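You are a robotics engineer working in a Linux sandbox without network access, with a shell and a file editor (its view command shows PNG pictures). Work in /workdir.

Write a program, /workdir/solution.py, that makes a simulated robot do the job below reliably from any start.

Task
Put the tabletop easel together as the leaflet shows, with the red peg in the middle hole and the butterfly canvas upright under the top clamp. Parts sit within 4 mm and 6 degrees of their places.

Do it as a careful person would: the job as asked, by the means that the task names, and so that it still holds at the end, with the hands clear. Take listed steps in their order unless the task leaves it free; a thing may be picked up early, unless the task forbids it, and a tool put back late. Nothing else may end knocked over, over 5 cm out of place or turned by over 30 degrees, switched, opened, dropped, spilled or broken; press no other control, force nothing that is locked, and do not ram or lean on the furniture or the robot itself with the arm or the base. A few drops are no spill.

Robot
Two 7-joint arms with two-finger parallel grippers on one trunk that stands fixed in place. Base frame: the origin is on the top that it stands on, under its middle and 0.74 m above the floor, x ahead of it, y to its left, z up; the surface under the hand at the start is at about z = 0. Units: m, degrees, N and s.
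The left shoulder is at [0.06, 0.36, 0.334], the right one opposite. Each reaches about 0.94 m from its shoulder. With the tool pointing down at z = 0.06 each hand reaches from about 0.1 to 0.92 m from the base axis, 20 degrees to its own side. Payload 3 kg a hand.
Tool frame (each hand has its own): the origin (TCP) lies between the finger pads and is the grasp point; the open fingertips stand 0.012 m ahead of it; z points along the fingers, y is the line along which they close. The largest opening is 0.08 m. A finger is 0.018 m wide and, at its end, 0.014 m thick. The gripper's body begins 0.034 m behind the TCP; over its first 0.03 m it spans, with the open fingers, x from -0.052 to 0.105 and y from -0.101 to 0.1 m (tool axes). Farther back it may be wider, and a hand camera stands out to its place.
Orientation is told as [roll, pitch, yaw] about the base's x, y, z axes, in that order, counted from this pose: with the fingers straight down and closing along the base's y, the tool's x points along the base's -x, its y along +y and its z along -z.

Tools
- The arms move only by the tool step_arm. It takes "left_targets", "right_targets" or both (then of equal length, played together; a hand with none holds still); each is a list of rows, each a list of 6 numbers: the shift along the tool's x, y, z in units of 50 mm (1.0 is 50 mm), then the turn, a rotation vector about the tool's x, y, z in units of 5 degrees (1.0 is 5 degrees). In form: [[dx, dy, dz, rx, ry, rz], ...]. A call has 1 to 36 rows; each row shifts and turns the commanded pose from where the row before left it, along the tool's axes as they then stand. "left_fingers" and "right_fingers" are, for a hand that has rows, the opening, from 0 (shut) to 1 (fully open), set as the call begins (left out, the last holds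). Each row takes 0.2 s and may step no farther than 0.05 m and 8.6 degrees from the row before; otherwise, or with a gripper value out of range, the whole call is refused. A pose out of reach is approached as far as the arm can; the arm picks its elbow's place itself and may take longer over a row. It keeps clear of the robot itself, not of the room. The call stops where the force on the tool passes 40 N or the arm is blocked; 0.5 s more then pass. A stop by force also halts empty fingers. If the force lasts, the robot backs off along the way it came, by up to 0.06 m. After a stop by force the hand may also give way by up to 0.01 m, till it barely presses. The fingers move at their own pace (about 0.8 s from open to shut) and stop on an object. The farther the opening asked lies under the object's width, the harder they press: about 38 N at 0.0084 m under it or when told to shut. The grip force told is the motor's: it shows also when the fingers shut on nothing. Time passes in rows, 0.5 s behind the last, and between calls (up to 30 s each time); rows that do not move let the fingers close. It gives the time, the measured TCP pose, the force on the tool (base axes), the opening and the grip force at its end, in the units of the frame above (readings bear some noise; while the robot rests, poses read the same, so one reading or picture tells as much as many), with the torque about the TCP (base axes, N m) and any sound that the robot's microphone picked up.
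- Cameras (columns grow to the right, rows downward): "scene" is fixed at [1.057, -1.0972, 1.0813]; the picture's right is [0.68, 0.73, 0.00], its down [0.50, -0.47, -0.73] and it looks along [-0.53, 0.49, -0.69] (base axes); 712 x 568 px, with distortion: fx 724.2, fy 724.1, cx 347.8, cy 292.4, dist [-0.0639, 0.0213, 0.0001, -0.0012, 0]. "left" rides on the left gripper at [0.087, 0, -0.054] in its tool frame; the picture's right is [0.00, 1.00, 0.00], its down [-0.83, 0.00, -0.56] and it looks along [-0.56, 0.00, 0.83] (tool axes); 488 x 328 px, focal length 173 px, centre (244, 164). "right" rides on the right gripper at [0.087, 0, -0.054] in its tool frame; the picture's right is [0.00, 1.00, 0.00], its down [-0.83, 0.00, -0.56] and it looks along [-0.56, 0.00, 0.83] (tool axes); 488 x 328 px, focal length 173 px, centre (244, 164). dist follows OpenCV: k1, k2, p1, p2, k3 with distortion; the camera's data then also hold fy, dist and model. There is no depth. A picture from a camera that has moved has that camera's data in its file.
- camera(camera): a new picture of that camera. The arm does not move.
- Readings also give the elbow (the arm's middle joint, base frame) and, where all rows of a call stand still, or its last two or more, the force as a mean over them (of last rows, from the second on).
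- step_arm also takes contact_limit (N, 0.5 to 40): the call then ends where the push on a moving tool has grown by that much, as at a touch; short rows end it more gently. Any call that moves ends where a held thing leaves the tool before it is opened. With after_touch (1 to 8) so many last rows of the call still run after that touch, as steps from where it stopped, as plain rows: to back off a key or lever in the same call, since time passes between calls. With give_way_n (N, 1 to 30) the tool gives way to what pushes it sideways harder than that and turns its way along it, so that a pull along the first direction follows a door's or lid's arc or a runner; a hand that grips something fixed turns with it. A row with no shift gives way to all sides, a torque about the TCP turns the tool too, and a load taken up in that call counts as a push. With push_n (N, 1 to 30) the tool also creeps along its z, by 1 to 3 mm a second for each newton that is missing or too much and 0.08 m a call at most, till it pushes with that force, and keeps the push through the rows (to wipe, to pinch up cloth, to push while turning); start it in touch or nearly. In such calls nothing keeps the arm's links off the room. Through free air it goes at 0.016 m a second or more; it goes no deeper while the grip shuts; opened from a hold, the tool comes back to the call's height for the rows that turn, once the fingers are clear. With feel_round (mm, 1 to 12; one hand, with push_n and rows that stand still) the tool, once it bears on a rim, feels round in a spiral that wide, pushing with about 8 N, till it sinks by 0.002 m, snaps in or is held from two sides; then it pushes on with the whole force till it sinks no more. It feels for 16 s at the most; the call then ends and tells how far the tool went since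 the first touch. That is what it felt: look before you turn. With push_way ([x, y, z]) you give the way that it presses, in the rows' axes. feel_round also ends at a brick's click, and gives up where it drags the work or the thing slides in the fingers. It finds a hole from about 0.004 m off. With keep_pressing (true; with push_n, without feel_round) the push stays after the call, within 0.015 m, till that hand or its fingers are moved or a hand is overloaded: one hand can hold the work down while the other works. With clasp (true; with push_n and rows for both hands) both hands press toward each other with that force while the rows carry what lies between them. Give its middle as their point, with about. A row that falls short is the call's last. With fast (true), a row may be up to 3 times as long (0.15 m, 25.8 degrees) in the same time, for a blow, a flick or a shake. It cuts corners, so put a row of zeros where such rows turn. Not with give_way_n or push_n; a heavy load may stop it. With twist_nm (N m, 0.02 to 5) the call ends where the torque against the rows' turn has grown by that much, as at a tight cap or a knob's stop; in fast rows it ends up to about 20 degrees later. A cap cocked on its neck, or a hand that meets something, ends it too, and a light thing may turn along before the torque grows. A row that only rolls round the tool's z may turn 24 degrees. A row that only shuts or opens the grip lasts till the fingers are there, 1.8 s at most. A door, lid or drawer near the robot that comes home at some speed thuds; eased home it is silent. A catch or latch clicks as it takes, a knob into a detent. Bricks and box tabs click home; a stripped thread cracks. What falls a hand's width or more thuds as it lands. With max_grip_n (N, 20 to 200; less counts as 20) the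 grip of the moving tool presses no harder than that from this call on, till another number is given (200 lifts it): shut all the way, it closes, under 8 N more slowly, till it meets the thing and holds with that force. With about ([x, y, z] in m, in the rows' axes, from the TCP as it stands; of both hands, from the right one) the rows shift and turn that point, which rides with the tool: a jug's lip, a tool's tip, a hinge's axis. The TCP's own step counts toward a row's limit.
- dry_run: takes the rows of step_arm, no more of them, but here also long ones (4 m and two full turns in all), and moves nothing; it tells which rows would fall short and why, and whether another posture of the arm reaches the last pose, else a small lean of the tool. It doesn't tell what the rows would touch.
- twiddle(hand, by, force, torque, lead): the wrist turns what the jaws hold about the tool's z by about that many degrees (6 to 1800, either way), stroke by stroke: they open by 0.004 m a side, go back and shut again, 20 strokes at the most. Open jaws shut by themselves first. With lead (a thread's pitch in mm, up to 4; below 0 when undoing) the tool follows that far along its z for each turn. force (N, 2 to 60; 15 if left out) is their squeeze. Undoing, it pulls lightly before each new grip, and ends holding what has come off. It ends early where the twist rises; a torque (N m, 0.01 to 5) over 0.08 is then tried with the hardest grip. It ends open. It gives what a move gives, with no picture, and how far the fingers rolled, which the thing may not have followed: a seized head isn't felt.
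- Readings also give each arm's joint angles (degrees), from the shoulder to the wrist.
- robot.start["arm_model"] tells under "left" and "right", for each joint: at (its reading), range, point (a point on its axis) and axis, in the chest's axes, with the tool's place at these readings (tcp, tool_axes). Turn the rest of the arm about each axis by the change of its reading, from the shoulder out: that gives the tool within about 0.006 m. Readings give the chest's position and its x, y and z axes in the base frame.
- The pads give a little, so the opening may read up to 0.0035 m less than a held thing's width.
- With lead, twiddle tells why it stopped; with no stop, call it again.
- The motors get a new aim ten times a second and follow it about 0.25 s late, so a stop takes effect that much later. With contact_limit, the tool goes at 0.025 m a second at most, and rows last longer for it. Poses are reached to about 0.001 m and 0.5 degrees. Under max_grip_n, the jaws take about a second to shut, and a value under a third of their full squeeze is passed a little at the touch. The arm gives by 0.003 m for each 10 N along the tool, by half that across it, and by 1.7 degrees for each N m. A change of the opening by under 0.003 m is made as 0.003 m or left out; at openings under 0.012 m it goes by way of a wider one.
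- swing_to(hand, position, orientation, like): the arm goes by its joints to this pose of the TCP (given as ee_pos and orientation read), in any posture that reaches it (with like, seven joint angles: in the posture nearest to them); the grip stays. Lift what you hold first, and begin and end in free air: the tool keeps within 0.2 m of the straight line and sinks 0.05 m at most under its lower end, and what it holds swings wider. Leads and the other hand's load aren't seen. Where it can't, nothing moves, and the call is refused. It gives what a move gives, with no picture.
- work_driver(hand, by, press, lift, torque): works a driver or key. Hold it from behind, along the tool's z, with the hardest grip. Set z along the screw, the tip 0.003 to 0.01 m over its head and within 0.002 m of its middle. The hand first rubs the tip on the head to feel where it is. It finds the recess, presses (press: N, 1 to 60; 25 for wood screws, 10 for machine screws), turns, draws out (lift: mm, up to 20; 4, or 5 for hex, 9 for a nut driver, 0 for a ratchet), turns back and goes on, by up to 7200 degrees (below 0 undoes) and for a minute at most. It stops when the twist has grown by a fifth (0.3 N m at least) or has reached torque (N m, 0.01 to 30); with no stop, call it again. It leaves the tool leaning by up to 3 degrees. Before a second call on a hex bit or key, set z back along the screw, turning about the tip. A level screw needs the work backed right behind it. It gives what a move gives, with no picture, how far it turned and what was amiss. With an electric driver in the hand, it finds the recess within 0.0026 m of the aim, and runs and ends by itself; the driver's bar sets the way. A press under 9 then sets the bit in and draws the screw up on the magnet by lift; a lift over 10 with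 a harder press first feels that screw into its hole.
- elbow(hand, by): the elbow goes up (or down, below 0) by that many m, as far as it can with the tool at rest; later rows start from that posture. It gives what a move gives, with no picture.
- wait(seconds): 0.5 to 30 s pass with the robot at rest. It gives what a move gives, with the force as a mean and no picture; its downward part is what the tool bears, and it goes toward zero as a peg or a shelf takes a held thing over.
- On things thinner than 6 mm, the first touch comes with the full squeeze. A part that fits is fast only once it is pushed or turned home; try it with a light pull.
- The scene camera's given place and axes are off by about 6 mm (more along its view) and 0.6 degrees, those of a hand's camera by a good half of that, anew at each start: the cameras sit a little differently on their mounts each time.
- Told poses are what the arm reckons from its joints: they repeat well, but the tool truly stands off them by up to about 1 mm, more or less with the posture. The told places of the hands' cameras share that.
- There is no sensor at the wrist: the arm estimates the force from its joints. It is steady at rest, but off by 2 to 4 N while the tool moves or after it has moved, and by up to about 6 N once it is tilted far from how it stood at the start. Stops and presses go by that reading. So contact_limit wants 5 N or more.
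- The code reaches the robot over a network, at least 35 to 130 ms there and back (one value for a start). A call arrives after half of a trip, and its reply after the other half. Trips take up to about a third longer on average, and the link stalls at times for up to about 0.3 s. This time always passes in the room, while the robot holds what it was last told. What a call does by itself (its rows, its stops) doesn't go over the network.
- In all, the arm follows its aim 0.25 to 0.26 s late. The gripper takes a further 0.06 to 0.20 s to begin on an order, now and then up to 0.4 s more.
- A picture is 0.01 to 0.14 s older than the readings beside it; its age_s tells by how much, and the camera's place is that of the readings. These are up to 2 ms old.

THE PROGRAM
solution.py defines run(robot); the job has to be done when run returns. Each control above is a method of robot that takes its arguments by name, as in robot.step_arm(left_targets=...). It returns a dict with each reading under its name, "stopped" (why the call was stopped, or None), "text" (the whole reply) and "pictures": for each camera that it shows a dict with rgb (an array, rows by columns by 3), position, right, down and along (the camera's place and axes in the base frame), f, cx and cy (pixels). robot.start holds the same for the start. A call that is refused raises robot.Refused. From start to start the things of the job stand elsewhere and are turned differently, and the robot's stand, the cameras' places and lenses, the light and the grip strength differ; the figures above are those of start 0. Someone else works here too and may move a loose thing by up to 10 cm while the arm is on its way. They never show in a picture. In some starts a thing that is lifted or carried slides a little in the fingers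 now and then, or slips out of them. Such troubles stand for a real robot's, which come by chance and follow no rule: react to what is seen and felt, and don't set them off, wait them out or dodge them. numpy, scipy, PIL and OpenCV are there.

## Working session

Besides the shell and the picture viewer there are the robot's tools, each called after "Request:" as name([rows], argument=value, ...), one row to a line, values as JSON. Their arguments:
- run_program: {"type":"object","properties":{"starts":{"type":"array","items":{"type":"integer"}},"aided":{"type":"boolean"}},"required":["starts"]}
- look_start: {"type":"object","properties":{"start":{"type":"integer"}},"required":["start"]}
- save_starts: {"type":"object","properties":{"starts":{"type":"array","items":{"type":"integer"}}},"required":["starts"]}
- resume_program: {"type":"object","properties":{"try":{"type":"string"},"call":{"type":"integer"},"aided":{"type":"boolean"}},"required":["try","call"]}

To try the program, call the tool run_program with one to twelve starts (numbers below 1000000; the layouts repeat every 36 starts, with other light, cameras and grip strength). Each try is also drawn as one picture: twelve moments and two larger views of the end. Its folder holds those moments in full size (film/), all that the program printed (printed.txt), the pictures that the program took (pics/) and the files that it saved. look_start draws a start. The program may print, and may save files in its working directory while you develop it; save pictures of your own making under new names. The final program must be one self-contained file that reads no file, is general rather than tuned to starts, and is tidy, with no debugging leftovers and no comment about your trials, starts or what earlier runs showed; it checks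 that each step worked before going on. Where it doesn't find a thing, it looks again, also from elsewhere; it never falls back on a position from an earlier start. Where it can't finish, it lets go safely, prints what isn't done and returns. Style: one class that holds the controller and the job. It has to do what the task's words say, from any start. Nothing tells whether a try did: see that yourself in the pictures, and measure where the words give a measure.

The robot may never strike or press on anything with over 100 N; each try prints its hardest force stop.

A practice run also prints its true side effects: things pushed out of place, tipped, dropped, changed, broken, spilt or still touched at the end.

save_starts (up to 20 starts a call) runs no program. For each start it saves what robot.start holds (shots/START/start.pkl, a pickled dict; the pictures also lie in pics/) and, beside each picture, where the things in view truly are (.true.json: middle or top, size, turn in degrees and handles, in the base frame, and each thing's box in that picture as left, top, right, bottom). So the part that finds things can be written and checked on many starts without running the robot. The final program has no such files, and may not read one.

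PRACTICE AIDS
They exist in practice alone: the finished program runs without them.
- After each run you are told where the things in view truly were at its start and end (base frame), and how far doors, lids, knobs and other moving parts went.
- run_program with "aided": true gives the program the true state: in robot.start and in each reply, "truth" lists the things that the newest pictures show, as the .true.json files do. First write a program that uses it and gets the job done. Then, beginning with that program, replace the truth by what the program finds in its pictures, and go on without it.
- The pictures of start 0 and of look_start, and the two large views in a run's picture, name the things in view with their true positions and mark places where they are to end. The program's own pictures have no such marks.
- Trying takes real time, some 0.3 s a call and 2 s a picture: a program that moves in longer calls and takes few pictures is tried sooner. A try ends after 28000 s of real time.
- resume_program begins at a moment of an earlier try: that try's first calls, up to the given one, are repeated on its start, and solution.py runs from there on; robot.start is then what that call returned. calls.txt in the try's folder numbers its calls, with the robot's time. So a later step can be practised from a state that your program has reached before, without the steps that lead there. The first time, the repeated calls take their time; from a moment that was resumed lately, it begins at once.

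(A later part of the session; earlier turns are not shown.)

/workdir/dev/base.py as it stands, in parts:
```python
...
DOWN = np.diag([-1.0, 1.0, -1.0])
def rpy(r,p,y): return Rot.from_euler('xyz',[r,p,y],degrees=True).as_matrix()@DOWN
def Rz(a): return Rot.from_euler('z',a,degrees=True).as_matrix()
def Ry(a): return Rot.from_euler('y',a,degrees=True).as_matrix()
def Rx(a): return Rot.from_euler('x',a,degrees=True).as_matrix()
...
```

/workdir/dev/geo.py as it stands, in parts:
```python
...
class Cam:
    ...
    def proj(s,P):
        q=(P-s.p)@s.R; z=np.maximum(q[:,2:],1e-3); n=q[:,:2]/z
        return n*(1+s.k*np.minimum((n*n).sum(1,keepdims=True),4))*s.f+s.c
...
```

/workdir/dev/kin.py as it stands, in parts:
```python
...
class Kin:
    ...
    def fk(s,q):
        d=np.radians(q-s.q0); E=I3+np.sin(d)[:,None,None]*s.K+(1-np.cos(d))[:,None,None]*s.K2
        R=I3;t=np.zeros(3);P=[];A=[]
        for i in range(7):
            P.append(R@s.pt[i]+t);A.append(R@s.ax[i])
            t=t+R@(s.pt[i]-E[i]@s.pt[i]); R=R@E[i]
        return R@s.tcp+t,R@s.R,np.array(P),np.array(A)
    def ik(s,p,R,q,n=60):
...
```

Request:
run_program(starts=[32])

```text
start 32: the program ran to its end; ended at 33 s after 25 calls; force stops 0; side effects: none; picture: runs/006_start32/film.png
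truly, at the start (base frame, m): easel foot middle [0.36, -0.633, 0.035], turned -35.0 degrees; easel mast middle [0.312, -0.208, 0.021], turned 175.0 degrees; ledge peg middle [0.391, -0.095, 0.015], turned 85.0 degrees; canvas ledge middle [0.384, -0.295, 0.019], turned 85.0 degrees; butterfly canvas middle [0.253, -0.143, 0.071], turned 85.0 degrees; top clamp middle [0.393, -0.163, 0.02], turned 85.0 degrees; easel parts board middle [0.327, -0.21, 0.01], turned 85.0 degrees
truly, at the end (base frame, m): easel foot middle [0.36, -0.633, 0.035], turned -35.0 degrees; easel mast middle [0.312, -0.208, 0.021], turned 175.0 degrees; ledge peg middle [0.391, -0.095, 0.015], turned 85.0 degrees; canvas ledge middle [0.384, -0.295, 0.019], turned 85.0 degrees; butterfly canvas middle [0.253, -0.143, 0.071], turned 85.0 degrees; top clamp middle [0.393, -0.163, 0.02], turned 85.0 degrees; easel parts board middle [0.327, -0.21, 0.01], turned 85.0 degrees
swing left [0.55, 0.05, 0.28] [-6.36110936e-15 -5.50000000e+01 -9.00000000e+01] -> [0.5501, 0.05, 0.2797] [-0.2, -54.8, -90.0] [39.8, 5.8, -18.5, 127.9, 75.8, 53.5, -121.4] None 4.9
swing right [0.55, -0.17, 0.28] [0. 0. 0.] -> [0.5503, -0.171, 0.2802] [0.0, 0.1, -0.1] [-0.1, -0.4, 21.2, 127.0, 0.3, 53.4, 21.0] None 2.7
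go [ 0.55 -0.17  0.28] err [-0.4  1.3  0.1] 0.14 None [0.0, -0.4, 21.3, 127.0, 0.2, 53.4, 21.3] [-2.8, -0.1, -1.5] []
go [ 0.55 -0.17  0.28] err [ 0.1 -0.3 -0.4] 0.28 None [0.5, -0.4, 20.7, 127.2, 0.0, 53.1, -24.0] [-1.8, 0.4, -0.9] []
go [ 0.55 -0.17  0.28] err [-0.2 -0.5  0.2] 0.36 None [1.0, -0.6, 20.2, 127.3, 0.2, 53.1, -69.3] [-3.1, -1.6, -1.7] []
go [ 0.55 -0.17  0.28] err [0.2 0.5 0.6] 0.1 None [1.5, -0.4, 19.7, 127.1, 0.3, 53.2, -114.0] [-3.1, -0.1, -1.6] []
go [ 0.55 -0.17  0.28] err [-0.3  0.2  0.2] 0.41 None [2.0, -0.3, 19.2, 126.9, 0.0, 53.7, -157.6] [-2.9, 0.5, -1.6] []
go [ 0.55 -0.17  0.28] err [ 0.2 -0.1 -0.6] 0.54 None [2.3, -0.3, 18.8, 127.1, 0.3, 53.1, -68.6] [-1.7, -0.1, -0.3] []
go [ 0.55 -0.17  0.28] err [-0.1 -0.6 -0.2] 0.54 None [2.5, -0.5, 18.6, 127.3, -0.1, 52.9, 20.8] [-2.1, 0.5, -0.8] []
go [ 0.55 -0.17  0.28] err [0.1 0.4 0. ] 0.58 None [2.6, -0.3, 18.5, 126.9, 0.6, 53.5, 66.0] [-2.5, 0.4, -0.6] []
go [ 0.55 -0.17  0.28] err [-0.1  0.   0. ] 0.25 None [2.8, -0.4, 18.4, 127.1, 0.0, 53.2, 111.0] [-1.8, 0.2, -0.5] []
go [ 0.55 -0.17  0.28] err [0.2 0.3 0.1] 0.42 None [3.7, -0.3, 17.6, 126.9, -0.2, 53.5, 21.1] [-2.2, -0.2, 0.7] []
go [ 0.55 -0.09  0.36] err [-0.1 -0.2  1.1] 0.22 None [7.7, 0.7, 21.3, 113.4, -0.4, 65.7, 29.2] [-1.9, -0.2, -1.7] []
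go [ 0.55 -0.25  0.15] err [-0.1  0.3 -2. ] 0.3 None [-0.3, 10.0, 12.6, 137.1, -3.4, 33.1, 15.0] [-2.2, 0.3, -2.1] []
```

```bash
cd /workdir; cat > dev/t.py <<'EOF'
from geo import *
S=pickle.load(open('runs/006_start32/shots.pkl','rb'))
def rect(s,axis,res=.0005):
    r=s['read'];p=np.array(r['right_ee_pos']);R=rpy(*r['right_orientation'])
    U,Z=np.meshgrid(np.arange(-.13,.13,res),np.arange(-.2,.03,res))
    L=np.zeros(U.shape+(3,));L[...,axis]=U;L[...,2]=Z
    uv=Cam(s['pic']).proj((L@R.T+p).reshape(-1,3)).reshape(U.shape+(2,)).astype('f4')
    im=cv2.remap(s['pic']['rgb'],uv[...,0],uv[...,1],cv2.INTER_CUBIC)
    for k in range(-20,20):
        c=(255,0,0) if k==0 else (0,0,255) if k%5==0 else (0,150,0)
        x=int(round((k*.01+.13)/res));y=int(round((k*.01+.2)/res))
        if 0<=x<im.shape[1]: im[::4,x]=c
        if 0<=y<im.shape[0]: im[y,::4]=c
    return im
a=np.hstack([rect(S[0],0),rect(S[4],0),rect(S[9],0)]);b=np.hstack([rect(S[2],1),rect(S[8],1),rect(S[10],0)])
cv2.imwrite('v/m.png',np.vstack([a,b])[...,::-1])
EOF
python3 dev/t.py
```

```text
(no output)
```

View /workdir/v/m.png

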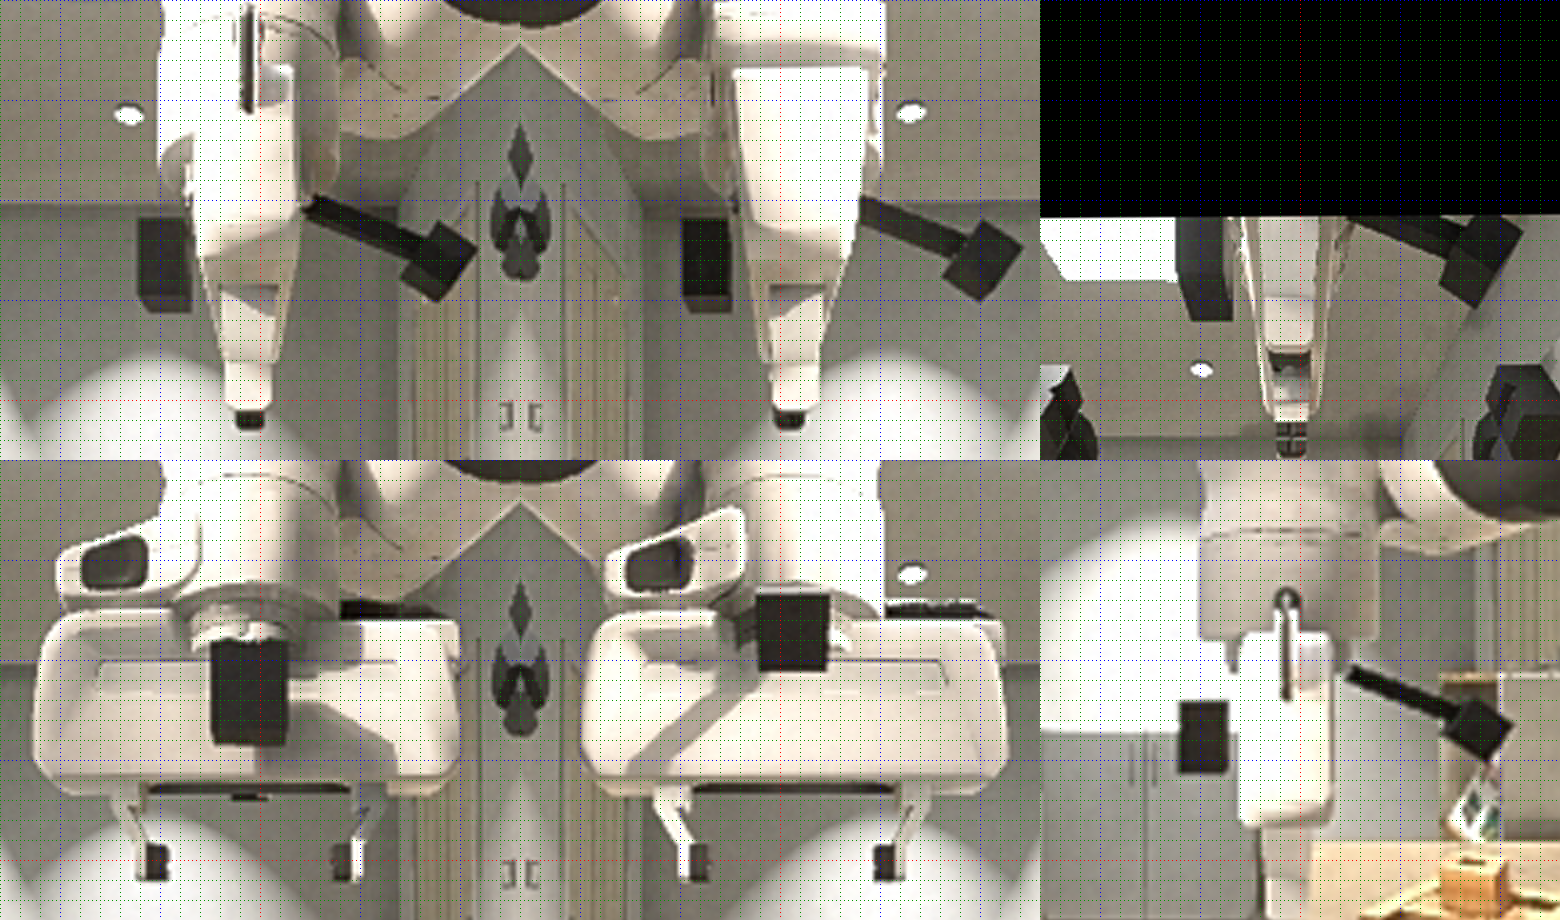

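```bash
cd /workdir; cat > dev/plan1.py <<'EOF'
from kin import *
st=pickle.load(open('shots/27/start.pkl','rb')); K=Kin(st,'right')
rng=np.random.default_rng(0)
def frame(z,x):
    z=np.array(z,float);z/=np.linalg.norm(z);x=np.array(x,float);x-=z*(x@z);x/=np.linalg.norm(x);return np.c_[x,np.cross(z,x),z]
s_,c_=lambda a:np.sin(np.radians(a)),lambda a:np.cos(np.radians(a))
P={}
for nm,sg in (('mastB',-1),('mastF',1)):
    P[nm]=([0,0,.03],frame([0,sg*c_(15),-s_(15)],[0,0,1]))
for sg in (1,-1):
    P[f'peg{sg}']=([0,-.022,.05],Ry(40*sg)@frame([0,c_(75),-s_(75)],[0,-1,0]))
    P[f'ledge{sg}']=([sg*.068,-.02,.07],frame([-sg*s_(45),0,-c_(45)],[-sg,0,0]))
    P[f'ledgeT{sg}']=([sg*.068,-.02,.28],frame([-sg*s_(45),0,-c_(45)],[-sg,0,0]))
    P[f'canv{sg}']=([sg*.05,-.018,.2],frame([-sg*s_(25),0,-c_(25)],[-sg,0,0]))
P['clampF']=([0,-.015,.23],frame([0,s_(25),-c_(25)],[0,1,0]))
P['clampB']=([0,0,.23],frame([0,-s_(25),-c_(25)],[0,-1,0]))
def quality(q):
    p,R,J,A=K.fk(q)
    m=np.minimum(q-K.lim[:,0],K.lim[:,1]-q).min()
    Jac=np.vstack([np.cross(A,p-J).T,.25*A.T]); sv=np.linalg.svd(Jac,compute_uv=False)[-1]
    return min(m,sv*400,(J[3][0]+.12)*300,(J[3][2]-.3)*200,(J[4][2]-.07)*1000)
def best(p,R):
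    b=(-99,None)
    az=np.degrees(np.arctan2(p[1]+.36,p[0]-.06))
    for k in range(14):
        q=K.ik(p,R,[az+rng.uniform(-50,50),rng.uniform(-10,50),rng.uniform(-50,50),rng.uniform(90,150),rng.uniform(-130,130),rng.uniform(0,90),rng.uniform(-190,100)],30)
        if q is not None:
            v=quality(q)
            if v>b[0]: b=(v,q)
    return b
if __name__=='__main__':
  print(' '*20,*[f'{k:>8}' for k in P])
  for x,y in ((.33,-.62),(.33,-.75)):
    for yaw in range(-180,180,30):
        RE=Rz(yaw)@Rx(-12); o=np.array([x,y,0])+Rz(yaw)@[0,.0285,.066]
        print(f'{x} {y} {yaw:5d}     ',*[f'{best(o+RE@p,RE@R)[0]:8.0f}' for p,R in P.values()],flush=True)
EOF
time python3 dev/plan1.py
```

```text
                        mastB    mastF     peg1   ledge1  ledgeT1    canv1    peg-1  ledge-1 ledgeT-1   canv-1   clampF   clampB
0.33 -0.62  -180            36       17       15       11       23       24       36       51       49       51       23       53
0.33 -0.62  -150            30        8       18       28       42       34       29       47       54       46       23       52
0.33 -0.62  -120            29        4       28       45       53       45       19       30       43       35       23       52
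0.33 -0.62   -90            36       18       36       52       50       51       15       12       23       21       11       54
0.33 -0.62   -60            44       24       41       50       48       51        4        4       -4        7       22       40
0.33 -0.62   -30            36       35       42       51       52       44        6      -99      -99        2       22       23
0.33 -0.62     0            17       47       36       48       53       32       19      -14      -99        4       23        4
0.33 -0.62    30             3       52       32       30       35       19        5       12       12        5       22        4
0.33 -0.62    60           -99       52       18       13       10        3        5       30       32       17       21        2
0.33 -0.62    90            16       47       12        2      -99        4       20       47       51       32       21        4
0.33 -0.62   120            35       37       14      -99        7        5       36       51       53       43       22       22
0.33 -0.62   150            45       24      -99        3        4        6       40       50       49       51       23       39
0.33 -0.75  -180            15       33       32       33       43       29       52       44       36       45       40       43
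0.33 -0.75  -150           -99      -99       39       52       50       48       42       51       47       49       37       39
0.33 -0.75  -120             9       21       49       46       40       46       33       39       51       47      -99       41
0.33 -0.75   -90            26       34       50       39       30       44       29       22       30       31       22       48
0.33 -0.75   -60            40       44       49       38       31       46        8       17       12       18       37       50
0.33 -0.75   -30            41       51       49       43       42       50       20       15       11        9       38       31
0.33 -0.75     0            24       45       52       50       53       43        2       19       13       13       39       15
0.33 -0.75    30             3       42       44       40       39       28      -14       35       32       24       37       12
0.33 -0.75    60            19       44       32       22       17       15       10       52       55       38       38       11
0.33 -0.75    90            35       49       28       16        5        9       33       45       46       52       39       26
0.33 -0.75   120            43       49       22        5       10       11       45       39       34       47       39       44
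0.33 -0.75   150            31       36       29       19       25       15       49       38       28       44       39       50
real	0m10.953s
user	0m10.747s
sys	0m0.125s
```

```bash
cd /workdir; cat > dev/plan2.py <<'EOF'
from plan1 import *
import json
KK={h:Kin(st,h) for h in('left','right')}
def qual(K,q):
    p,R,J,A=K.fk(q)
    m=np.minimum(q-K.lim[:,0],K.lim[:,1]-q).min()
    Jac=np.vstack([np.cross(A,p-J).T,.25*A.T]); sv=np.linalg.svd(Jac,compute_uv=False)[-1]
    pts=np.array([p+R@v for v in([0,.08,-.06],[0,-.08,-.06],[0,0,-.06],[0,-.07,-.13],[.09,0,-.07])]+[p-R[:,2]*.14,p-R[:,2]*.22,J[4]]); rad=np.array([.03]*5+[.045,.05,.06])
    d=(np.linalg.norm(pts[:,:2]-J[0][:2],axis=1)-rad-np.where(pts[:,2]>.22,.1,.075)).min()
    return min(m,sv*400,(J[3][0]+.12)*300,(J[3][2]-.3)*200,(J[4][2]-.07)*1000,d*1000,(.42-J[3][1])*300)
def best(h,p,R,n=30):
    K=KK[h]; b=(-99,None)
    az=np.degrees(np.arctan2(p[1]-K.pt[0][1],p[0]-.06))*K.ax[0][2]
    for k in range(n):
        q=K.ik(p,R,[az+rng.uniform(-70,70),rng.uniform(-10,60),rng.uniform(-70,70),rng.uniform(90,160),rng.uniform(-160,160),rng.uniform(0,120),rng.uniform(-190,100)],30)
        if q is not None:
            v=qual(K,q)
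            if v>b[0]: b=(v,q)
    return b
if __name__=='__main__':
  for s in (8,5,22,3,28,1,27,13,30,16,24):
    T={t['name']:t for t in json.load(open(f'shots/{s}/pics/000_scene.true.json'))['things']}
    c=T['butterfly canvas'];B=Rz(c['yaw']);m=np.array(T['easel mast']['centre'])
    G=dict(mastLow=(m+B@[-.08,0,0],B@frame([-s_(15),0,-c_(15)],[1,0,0])),mastTop=(m+B@[.135,0,0],B@frame([-s_(45),0,-c_(45)],[-1,0,0])),
      peg=(np.array(T['ledge peg']['centre'])+B@[0,-.012,.006],B@frame([0,c_(75),-s_(75)],[0,-1,0])))
    for sg in(1,-1):
        G[f'canv{sg}']=(np.array(c['centre'])+B@[sg*.05,0,.06],B@frame([-sg*s_(25),0,-c_(25)],[-sg,0,0]))
        l=T['canvas ledge'];L=Rz(l['yaw'])
        G[f'ledge{sg}']=(np.array(l['centre'])+L@[sg*.068,-.011,.004],L@frame([-sg*s_(45),0,-c_(45)],[-sg,0,0]))
    print(s,'|',*[f'{k} R{best("right",*g)[0]:.0f} L{best("left",*g)[0]:.0f} |' for k,g in G.items()],flush=True)
    print('      ',np.round(best('right',*G['mastLow'])[1] if best('right',*G['mastLow'])[1] is not None else 0))
EOF
time python3 dev/plan2.py
```

```text
8 | mastLow R-1 L37 | mastTop R34 L13 | peg R24 L49 | canv1 R8 L12 | ledge1 R25 L33 | canv-1 R-99 L40 | ledge-1 R18 L-99 |
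       [ 63.  26. -21. 158. 162.  -7. -32.]
5 | mastLow R2 L39 | mastTop R39 L15 | peg R29 L47 | canv1 R13 L19 | ledge1 R22 L-99 | canv-1 R-99 L43 | ledge-1 R18 L21 |
       [ 56.  25.  -5. 158. 135. -11.   3.]
22 | mastLow R14 L38 | mastTop R50 L35 | peg R34 L49 | canv1 R26 L19 | ledge1 R20 L-99 | canv-1 R4 L48 | ledge-1 R22 L24 |
       [ 40.  27.   9. 151. 144. -19.   8.]
3 | mastLow R15 L38 | mastTop R49 L33 | peg R35 L50 | canv1 R22 L16 | ledge1 R27 L-99 | canv-1 R2 L47 | ledge-1 R22 L12 |
       [ -32.   17.   47.  169.  -81.   27. -169.]
28 | mastLow R14 L37 | mastTop R48 L25 | peg R34 L48 | canv1 R21 L22 | ledge1 R40 L-99 | canv-1 R6 L46 | ledge-1 R18 L29 |
       [ 38.  27.  13. 152. 130. -20.  11.]
1 | mastLow R9 L37 | mastTop R50 L32 | peg R38 L49 | canv1 R25 L19 | ledge1 R7 L36 | canv-1 R7 L47 | ledge-1 R50 L-99 |
       [ 36.  29.  11. 146. 137. -23.   1.]
27 | mastLow R15 L34 | mastTop R44 L32 | peg R36 L46 | canv1 R18 L25 | ledge1 R35 L30 | canv-1 R9 L39 | ledge-1 R27 L-99 |
       [ 30.  27.   7. 152. 125. -18.   2.]
13 | mastLow R13 L31 | mastTop R42 L34 | peg R35 L43 | canv1 R14 L22 | ledge1 R21 L22 | canv-1 R5 L36 | ledge-1 R50 L-99 |
       [ 28.  27.   3. 151. 125. -18.  -3.]
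30 | mastLow R16 L30 | mastTop R42 L31 | peg R37 L43 | canv1 R13 L26 | ledge1 R-99 L11 | canv-1 R11 L34 | ledge-1 R43 L-99 |
       [ 34.  29.  -7. 145. 142. -17. -27.]
16 | mastLow R19 L28 | mastTop R32 L11 | peg R30 L46 | canv1 R9 L20 | ledge1 R49 L-99 | canv-1 R6 L29 | ledge-1 R22 L23 |
       [  57.   31.  -52.  152. -123.  -11. -152.]
24 | mastLow R8 L36 | mastTop R50 L46 | peg R37 L40 | canv1 R25 L30 | ledge1 R40 L34 | canv-1 R3 L43 | ledge-1 R17 L-99 |
       [ 28.  29.   5. 146. 145. -21.  -5.]
real	0m14.641s
user	0m14.685s
sys	0m0.064s
```

```bash
cd /workdir; cat > dev/t.py <<'EOF'
from plan2 import *
V=[((.36,-.58,.38),-20),((.42,-.52,.34),-95),((.38,-.28,.38),15),((.42,-.12,.34),-45),((.42,-.27,.32),95),((.40,-.62,.32),70)]
for c,psi in V:
    R=Rz(psi)@Ry(15)@DOWN; p=np.array(c)-R@[.087,0,-.054]
    v,q=best('right',p,R,60); print(p.round(3),R[:,2].round(2),round(v),q.round(),KK['right'].fk(q)[2][3].round(2))
v,q=best('left',np.array([.55,.17,.55]),DOWN,60);print(v,q.round(),KK['left'].fk(q)[2][3].round(2))
EOF
python3 dev/t.py
```

```text
[ 0.426 -0.604  0.305] [-0.24  0.09 -0.97] 44 [ 12. -11. -42. 130. -10.  74.  -5.] [ 0.07 -0.41  0.66]
[ 0.414 -0.59   0.265] [ 0.02  0.26 -0.97] 38 [  57.   56. -107.  136.   59.   91.   15.] [ 0.26 -0.19  0.53]
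[ 0.448 -0.262  0.305] [-0.25 -0.07 -0.97] 41 [ 111.   56. -111.  133.   42.   92.  -40.] [ 0.04 -0.1   0.54]
[ 0.47  -0.17   0.265] [-0.18  0.18 -0.97] 39 [-59. -32.  74. 135.  46.  73.  33.] [ 0.05 -0.19  0.61]
[ 0.414 -0.2    0.245] [ 0.02 -0.26 -0.97] 29 [-74.  54. 110. 145. -59.  85. -22.] [ 0.2  -0.57  0.54]
[ 0.424 -0.554  0.245] [-0.09 -0.24 -0.97] 27 [ 47. -41. -67. 147. -57.  70. -53.] [-0.01 -0.55  0.59]
38.95181298843392 [  93.   50. -116.   88.   47.  111.  -12.] [0.12 0.14 0.57]
```

```bash
cd /workdir && ls -la . dev runs && cat dev/base.py dev/kin.py
```

```text
.:
total 36
drwxr-xr-x  8 agent agent 4096 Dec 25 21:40 .
drwxr-xr-x 22 root  root  4096 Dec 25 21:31 ..
drwxr-xr-x  2 agent agent 4096 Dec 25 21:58 dev
drwxr-xr-x  2 agent agent 4096 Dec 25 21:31 pics
drwxr-xr-x  6 agent agent 4096 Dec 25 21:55 runs
drwxr-xr-x 38 agent agent 4096 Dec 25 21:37 shots
-rw-r--r--  1 agent agent 2884 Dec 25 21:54 solution.py
drwxr-xr-x  3 agent agent 4096 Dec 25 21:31 start0
drwxr-xr-x  2 agent agent 4096 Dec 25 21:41 v

dev:
total 80
drwxr-xr-x 2 agent agent 4096 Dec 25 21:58 .
drwxr-xr-x 8 agent agent 4096 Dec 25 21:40 ..
-rw-r--r-- 1 agent agent 2519 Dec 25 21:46 all.pkl
-rw-r--r-- 1 agent agent 1890 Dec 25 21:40 base.py
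-rw-r--r-- 1 agent agent  976 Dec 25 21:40 e1.py
-rw-r--r-- 1 agent agent 2046 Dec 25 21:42 e2.py
-rw-r--r-- 1 agent agent 2827 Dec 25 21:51 e3.py
-rw-r--r-- 1 agent agent  994 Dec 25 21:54 e4.py
-rw-r--r-- 1 agent agent  590 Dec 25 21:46 fit1.py
-rw-r--r-- 1 agent agent  975 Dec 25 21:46 fit2.py
-rw-r--r-- 1 agent agent  899 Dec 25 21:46 foot.pkl
-rw-r--r-- 1 agent agent 7618 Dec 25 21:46 geo.py
-rw-r--r-- 1 agent agent 2060 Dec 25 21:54 kin.py
-rw-r--r-- 1 agent agent  511 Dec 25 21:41 mont.py
-rw-r--r-- 1 agent agent 1835 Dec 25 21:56 plan1.py
-rw-r--r-- 1 agent agent 2013 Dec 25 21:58 plan2.py
-rw-r--r-- 1 agent agent 1303 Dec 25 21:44 rect.py
-rw-r--r-- 1 agent agent  437 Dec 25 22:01 t.py
-rw-r--r-- 1 agent agent 1155 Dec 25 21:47 top.py

runs:
total 24
drwxr-xr-x 6 agent agent 4096 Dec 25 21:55 .
drwxr-xr-x 8 agent agent 4096 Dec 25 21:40 ..
drwxr-xr-x 4 agent agent 4096 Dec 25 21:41 003_start20
drwxr-xr-x 4 agent agent 4096 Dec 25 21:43 004_start20
drwxr-xr-x 4 agent agent 4096 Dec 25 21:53 005_start27
drwxr-xr-x 4 agent agent 4096 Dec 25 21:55 006_start32
import numpy as np, pickle, time
from scipy.spatial.transform import Rotation as Rot
DOWN = np.diag([-1.0, 1.0, -1.0])
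def rpy(r,p,y): return Rot.from_euler('xyz',[r,p,y],degrees=True).as_matrix()@DOWN
def Rz(a): return Rot.from_euler('z',a,degrees=True).as_matrix()
def Ry(a): return Rot.from_euler('y',a,degrees=True).as_matrix()
def Rx(a): return Rot.from_euler('x',a,degrees=True).as_matrix()
class Ex:
    def __init__(s,robot):
        s.r=robot; s.last=dict(robot.start); s.shots=[]
    def pose(s,h='right'):
        return np.array(s.last[h+'_ee_pos']), rpy(*s.last[h+'_orientation'])
    def rows(s,p0,R0,p,R,step=0.04,turn=8.0):
        rv=Rot.from_matrix(R0.T@R).as_rotvec()
        n=max(1,int(np.ceil(max(np.linalg.norm(p-p0)/step,np.degrees(np.linalg.norm(rv))/turn))))
        out=[]
        for i in range(n):
            Ri=R0@Rot.from_rotvec(rv*i/n).as_matrix()
            out.append([float(v) for v in np.r_[Ri.T@(p-p0)/n/0.05,np.degrees(rv/n)/5]])
        return out
    def go(s,p,R,h='right',step=0.04,fingers=None,**kw):
        p0,R0=s.pose(h)
        rows=s.rows(p0,R0,np.array(p,float),R,step)
        for i in range(0,len(rows),36):
            a={h+'_targets':rows[i:i+36]}
            if fingers is not None: a[h+'_fingers']=fingers
            r=s.r.step_arm(**a,**kw); s.last.update(r)
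        p1,R1=s.pose(h)
        print('go',np.round(p,4),'err',np.round((p1-p)*1000,1),round(np.degrees(Rot.from_matrix(R1.T@R).magnitude()),2),r['stopped'],s.last[h+'_joint angles'],s.last[h+'_wrist_force'],list(r.get('pictures',{})))
        return r
    def shot(s,cam='right',tag=''):
        r=s.r.camera(camera=cam)
        s.shots.append(dict(pic=r['pictures'][cam],cam=cam,tag=tag,truth=r.get('truth'),read={k:v for k,v in s.last.items() if k not in('pictures','arm_model','truth')}))
        return r
    def save(s): pickle.dump(s.shots,open('shots.pkl','wb'))
from geo import *
def skew(a): return np.array([[0,-a[2],a[1]],[a[2],0,-a[0]],[-a[1],a[0],0]])
class Kin:
    def __init__(s,start,h):
        m=start['arm_model'][h]; s.q0=np.array(m['at']); s.lim=np.array(m['range'])
        C=np.array(start['chest axes']).T; c=np.array(start['chest position'])
        s.pt=np.array(m['point'])@C.T+c; s.ax=np.array(m['axis'])@C.T; s.ax/=np.linalg.norm(s.ax,axis=1)[:,None]
        s.tcp=C@m['tcp']+c; s.R=C@np.array(m['tool_axes']).T
        u,_,vt=np.linalg.svd(s.R); s.R=u@vt
        s.K=np.array([skew(a) for a in s.ax]); s.K2=s.K@s.K
    def fk(s,q):
        d=np.radians(q-s.q0); E=I3+np.sin(d)[:,None,None]*s.K+(1-np.cos(d))[:,None,None]*s.K2
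        R=I3;t=np.zeros(3);P=[];A=[]
        for i in range(7):
            P.append(R@s.pt[i]+t);A.append(R@s.ax[i])
            t=t+R@(s.pt[i]-E[i]@s.pt[i]); R=R@E[i]
        return R@s.tcp+t,R@s.R,np.array(P),np.array(A)
    def ik(s,p,R,q,n=60):
        q=np.array(q,float)
        for _ in range(n):
            p1,R1,P,A=s.fk(q)
            e=np.r_[p-p1,.25*Rot.from_matrix(R@R1.T).as_rotvec()]
            if np.abs(e).max()<2e-4: return q
            J=np.vstack([np.cross(A,p1-P).T,.25*A.T])
            dq=J.T@np.linalg.solve(J@J.T+4e-4*np.eye(6),e)
            dq*=min(1,.4/np.abs(dq).max())
            q=np.clip(q+np.degrees(dq),s.lim[:,0]+2,s.lim[:,1]-2)
        return None
if __name__=='__main__':
    st=pickle.load(open('shots/27/start.pkl','rb')); K=Kin(st,'right')
    for s in pickle.load(open('runs/005_start27/shots.pkl','rb'))[::2]:
        r=s['read']; p,R,P,A=K.fk(np.array(r['right_joint angles']))
        print(np.round((p-r['right_ee_pos'])*1e3,1),np.degrees(Rot.from_matrix(R.T@rpy(*r['right_orientation'])).magnitude()).round(2),np.round((P[3]-r['right_elbow'])*1e3,1))
    K=Kin(st,'left'); rng=np.random.default_rng(0)
    R=Rz(-90)@Ry(-55)@DOWN
    for k in range(12):
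        q=K.ik(np.array([.55,.05,.28]),R,rng.uniform(K.lim[:,0],K.lim[:,1])*.6)
        if q is not None: print(q.round(),K.fk(q)[2][3].round(2),K.fk(q)[2][4].round(2))
```

```bash
cd /workdir && cat dev/geo.py dev/mont.py && cat dev/e4.py
```

```text
import sys; sys.path.insert(0,'/workdir/dev')
from base import *
import cv2
from scipy.optimize import least_squares
from scipy.ndimage import map_coordinates
I3=np.eye(3)
def box(x0,x1,y0,y1,z0,z1,R=I3,o=(0,0,0)):
    c=np.array([x0+x1,y0+y1,z0+z1])/2e3; h=np.abs([x1-x0,y1-y0,z1-z0])/2e3
    return (R@c+np.array(o)/1e3,h,R)
def ring(w,y0,y1,hw,h0,h1,z0,z1,R=I3,o=(0,0,0)):
    return [box(-w,-hw,y0,y1,z0,z1,R,o),box(hw,w,y0,y1,z0,z1,R,o),box(-hw,hw,y0,h0,z0,z1,R,o),box(-hw,hw,h1,y1,z0,z1,R,o)]
def inside(B,P):
    m=np.zeros(len(P),bool)
    for c,h,R in B: m|=(np.abs((P-c)@R)<=h).all(1)
    return m
def samples(B,step=0.003):
    out=[]
    for i,(c,h,R) in enumerate(B):
        for a in range(3):
            b,d=(a+1)%3,(a+2)%3
            n=max(1,int(round(2*h[a]/step)))
            for sb in(-1,1):
                for sd in(-1,1):
                    L=np.zeros((n,3)); L[:,a]=(np.arange(n)+.5)/n*2-1; L[:,b]=sb; L[:,d]=sd
                    P=(L*h)@R.T+c; e=2e-4
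                    q=np.array([inside(B,P+e*(u*sb*R[:,b]+v*sd*R[:,d])) for u,v in((1,-1),(-1,1),(1,1))])
                    k=q.sum(0)
                    ok=(k==0)|(k==2)
                    for l,kk,qq in zip(L[ok],k[ok],q.T[ok]):
                        if kk==2 and not qq[2]: continue
                        out.append((i,a,*l))
    o=np.array(out); return o[:,0].astype(int),o[:,1].astype(int),o[:,2:]
def points(B,S):
    i,a,L=S
    C=np.array([b[0] for b in B])[i];H=np.array([b[1] for b in B])[i];R=np.array([b[2] for b in B])[i]
    return C+np.einsum('nij,nj->ni',R,L*H), R[np.arange(len(i)),:,a]
def hidden(B,P,eye,eps=4e-4):
    m=np.zeros(len(P),bool); D=eye-P; D/=np.linalg.norm(D,axis=1)[:,None]
    for c,h,R in B:
        o=(P-c)@R; d=D@R; d=np.where(np.abs(d)<1e-9,1e-9,d)
        t1=(-h-o)/d;t2=(h-o)/d
        tn=np.minimum(t1,t2).max(1);tf=np.maximum(t1,t2).min(1)
        m|=(tf-np.maximum(tn,0)>eps)
    return m
class Cam:
    def __init__(s,pic,x=np.zeros(8)):
        Rc=np.c_[pic['right'],pic['down'],pic['along']]
        u,_,vt=np.linalg.svd(Rc); Rc=u@vt
        s.p=pic['position']+Rc@x[:3]/1e3; s.R=Rc@Rot.from_rotvec(np.radians(x[3:6])).as_matrix()
        s.f=pic['f']*(1+x[6]/100); s.k=x[7]/100; s.c=np.array([pic['cx'],pic['cy']])-.5
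    def proj(s,P):
        q=(P-s.p)@s.R; z=np.maximum(q[:,2:],1e-3); n=q[:,:2]/z
        return n*(1+s.k*np.minimum((n*n).sum(1,keepdims=True),4))*s.f+s.c
def feat(rgb):
    a=cv2.GaussianBlur(rgb.astype('f4'),(0,0),0.6)
    return a
def search(F,uv,n,r):
    t=np.arange(-r-1,r+1.01,.5); tan=np.c_[-n[:,1],n[:,0]]
    pr=0
    for o in(-1,0,1):
        Q=(uv[:,None]+t[None,:,None]*n[:,None]+o*tan[:,None]).astype('f4')
        pr=pr+cv2.remap(F,Q[...,0],Q[...,1],cv2.INTER_LINEAR,borderMode=cv2.BORDER_REPLICATE)/3
    g=np.linalg.norm(pr[:,2:]-pr[:,:-2],axis=2); t=t[1:-1]
    pk=(g[:,1:-1]>=g[:,2:])&(g[:,1:-1]>g[:,:-2])
    sc=np.where(pk,np.minimum(g[:,1:-1],25)*np.exp(-.5*(t[1:-1]/(r*.6))**2),0)
    j=sc.argmax(1)+1; i=np.arange(len(j))
    a,b,c=g[i,j-1],g[i,j],g[i,j+1]
    d=t[j]+.5*.5*(a-c)/np.minimum(a-2*b+c,-1e-6)
    return d,np.where(sc.max(1)>0,b,0)
def pose6(x): return np.array(x[:3])/1e3, Rz(x[3])@Rx(x[4])@Ry(x[5])
def place(B,p,R): return [(R@c+p,h,R@Q) for c,h,Q in B]
def free(uv):
    u,v=uv.T
    return (u>3)&(u<484)&(v>3)&(v<280)&~((v>200)&(np.abs(u-244)>55)&(np.abs(u-244)<110+(v-200)*.9))
MODELS=dict(
 foot=(dict(rw=24,rh=18,f0=-85,f1=-60,fh=15,m0=-11,m1=57,mh=15,sw=27,sd=22,hw=12.5,hd=8.5,sy=31,sz=65,lean=12),
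   lambda d:[box(-87,-87+d['rw'],-95,95,0,d['rh']),box(87-d['rw'],87,-95,95,0,d['rh']),
     box(-87+d['rw'],87-d['rw'],d['f0'],d['f1'],0,d['fh']),box(-87+d['rw'],87-d['rw'],d['m0'],d['m1'],0,d['mh'])]+
     ring(d['sw'],-d['sd'],d['sd'],d['hw'],-d['hd'],d['hd'],-56,0,Rx(-d['lean']),(0,d['sy'],d['sz']))),
 ledge=(dict(L=75,y0=-27.5,y1=5,y2=27.5,cw=24,hw=12.5,h0=0.5,h1=17.5,t=18,lip=-22,top=25),
   lambda d:[box(-d['L'],-d['cw'],d['y0'],d['y1'],0,d['t']),box(d['cw'],d['L'],d['y0'],d['y1'],0,d['t']),box(-d['L'],d['L'],d['y0'],d['lip'],d['t'],d['top'])]+ring(d['cw'],d['y0'],d['y2'],d['hw'],d['h0'],d['h1'],0,d['t'])),
 clamp=(dict(w=26,y0=-27.5,y1=27.5,hw=12.5,h0=0.5,h1=17,b=7,lip=-22,lw=26),
   lambda d:ring(d['w'],d['y0'],d['y1'],d['hw'],d['h0'],d['h1'],d['b'],25)+[box(-d['lw'],d['lw'],d['y0'],d['lip'],0,d['b'])]),
 mast=(dict(w=12,t=8,L=145),lambda d:[box(-d['L'],d['L'],-d['w'],d['w'],-d['t'],d['t'])]),
 canvas=(dict(w=65,t=8.5,h=130),lambda d:[box(-d['w'],d['w'],-d['t'],d['t'],0,d['h'])]),
 board=(dict(w=170,d=105,h=6),lambda d:[box(-d['w'],d['w'],-d['d'],d['d'],0,d['h'])]),
)
class Problem:
    def __init__(s,pics,objs):
        s.pics=pics; s.F=[feat(p['rgb']) for p in pics]; s.v={}
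        for i in range(8): s.v[f'cam.{i}']=0.
        s.objs=list(objs)
        for n,x in objs.items():
            for i in range(6): s.v[f'{n}.p{i}']=float(x[i])
            for k,val in MODELS[n][0].items(): s.v[f'{n}.{k}']=float(val)
    def boxes(s,n,v):
        return place(MODELS[n][1]({k:v[f'{n}.{k}'] for k in MODELS[n][0]}),*pose6([v[f'{n}.p{i}'] for i in range(6)]))
    def cams(s,v): 
        x=np.array([v[f'cam.{i}'] for i in range(8)]); return [Cam(p,x) for p in s.pics]
    def match(s,r):
        s.S={n:samples(s.boxes(n,s.v)) for n in s.objs}
        allB=sum([s.boxes(n,s.v) for n in s.objs],[])
        P,T=[np.vstack(a) for a in zip(*[points(s.boxes(n,s.v),s.S[n]) for n in s.objs])]
        s.M=[]
        for c,F in zip(s.cams(s.v),s.F):
            uv=c.proj(P); ok=free(uv)&((P-c.p)@c.R[:,2]>.02)&(np.linalg.norm(P-c.p,axis=1)<.3)&(P[:,2]>.0075)|(free(uv)&((P-c.p)@c.R[:,2]>.02)&(np.abs(P[:,2]-.006)<.001)&s.boardmask())
            idx=np.where(ok)[0]; idx=idx[~hidden(allB,P[idx],c.p)]
            if len(idx)==0: s.M.append((idx,np.zeros((0,2)),np.zeros((0,2)),np.zeros(0)));continue
            t=c.proj(P[idx]+T[idx]*1e-3)-uv[idx]; t/=np.linalg.norm(t,axis=1)[:,None]+1e-9; n=np.c_[t[:,1],-t[:,0]]
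            d,g=search(F,uv[idx],n,r); k=g>6
            s.M.append((idx[k],(uv[idx]+d[:,None]*n)[k],n[k],np.minimum(g[k]/25,1)))
    def boardmask(s): return np.concatenate([np.full(len(s.S[n][0]),n=='board') for n in s.objs])
    def res(s,v):
        P=np.vstack([points(s.boxes(n,v),s.S[n])[0] for n in s.objs])
        return np.concatenate([((c.proj(P[i])-uv)*n).sum(1)*w for c,(i,uv,n,w) in zip(s.cams(v),s.M)])
    def solve(s,keys,radii):
        for r in radii:
            s.match(r); x0=np.array([s.v[k] for k in keys])
            for it in range(4):
                x=np.array([s.v[k] for k in keys]); r0=s.res(s.v)
                J=np.array([(s.res({**s.v,k:s.v[k]+.01})-r0)/.01 for k in keys]).T
                w=1/(1+(r0/(r*.15+.1))**2)
                dx=-np.linalg.solve(J.T@(J*w[:,None])+np.eye(len(keys))*1.,J.T@(w*r0))
                s.v.update(zip(keys,x+dx))
            r0=s.res(s.v)
        print('n',len(r0),'mad',np.median(np.abs(r0)).round(3))
    def show(s,pre=''):
        for n in ['cam']+s.objs: print(n,{k.split('.')[1]:round(float(v),2) for k,v in s.v.items() if k.startswith(n+'.')})
    def draw(s,i,sc=3):
        im=cv2.resize(s.pics[i]['rgb'],None,fx=sc,fy=sc,interpolation=cv2.INTER_CUBIC)
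        allB=sum([s.boxes(n,s.v) for n in s.objs],[]); c=s.cams(s.v)[i]
        P=np.vstack([points(s.boxes(n,s.v),samples(s.boxes(n,s.v),.002))[0] for n in s.objs])
        P=P[((P-c.p)@c.R[:,2]>.02)]; P=P[~hidden(allB,P,c.p)]
        for u,v in (c.proj(P)+.5)*sc-.5:
            u=int(round(u));v=int(round(v))
            if 0<=u<im.shape[1] and 0<=v<im.shape[0]: im[v,u]=(0,0,255); im[v,u-1]=(0,0,255); im[v-1,u]=(0,0,255)
        return im
import sys,pickle,numpy as np
from PIL import Image
def mont(ims,out,cols=3,scale=1):
    h,w=ims[0].shape[:2]; w=int(w*scale); h=int(h*scale)
    W=Image.new('RGB',(w*cols,h*((len(ims)+cols-1)//cols)))
    for i,a in enumerate(ims): W.paste(Image.fromarray(a).resize((w,h),Image.LANCZOS),(w*(i%cols),h*(i//cols)))
    W.save(out)
if __name__=='__main__':
    S=pickle.load(open(sys.argv[1],'rb'))
    idx=eval(sys.argv[2]); mont([S[i]['pic']['rgb'] for i in idx],'v/m.png',int(sys.argv[3]),float(sys.argv[4]))
def run(robot):
    e=Ex(robot)
    def swing(h,p,R,like=None):
        o=Rot.from_matrix(R@DOWN).as_euler('xyz',degrees=True)
        t=e.last['clock']
        kw={} if like is None else dict(like=like)
        try:
            r=robot.swing_to(hand=h,position=list(map(float,p)),orientation=list(map(float,o)),**kw); e.last.update(r)
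            print('swing',h,p,o,'->',r[h+'_ee_pos'],r[h+'_orientation'],r[h+'_joint angles'],r['stopped'],round(r['clock']-t,1))
        except robot.Refused as x: print('refused',x)
    swing('left',[.55,.05,.28],Rz(-90)@Ry(-55)@DOWN,[40,6,-18,128,76,53,-122])
    swing('right',[0.55,-0.17,0.28],rpy(0,0,0),[-5.5, -16.4, 35.9, 138.1, 11.6, 55.9, 22.8])
    for yaw in (0,45,90,135,179,90,0,-45,-90):
        e.go([0.55,-0.17,0.28],rpy(0,0,yaw)); e.shot('left',tag='hand')
    e.go([0.55,-0.17,0.28],rpy(0,0,0))
    e.go([0.55,-0.09,0.36],rpy(0,0,0)); e.shot('left',tag='hand')
    e.go([0.55,-0.25,0.15],rpy(0,0,0)); e.shot('left',tag='hand')
    e.save()
```

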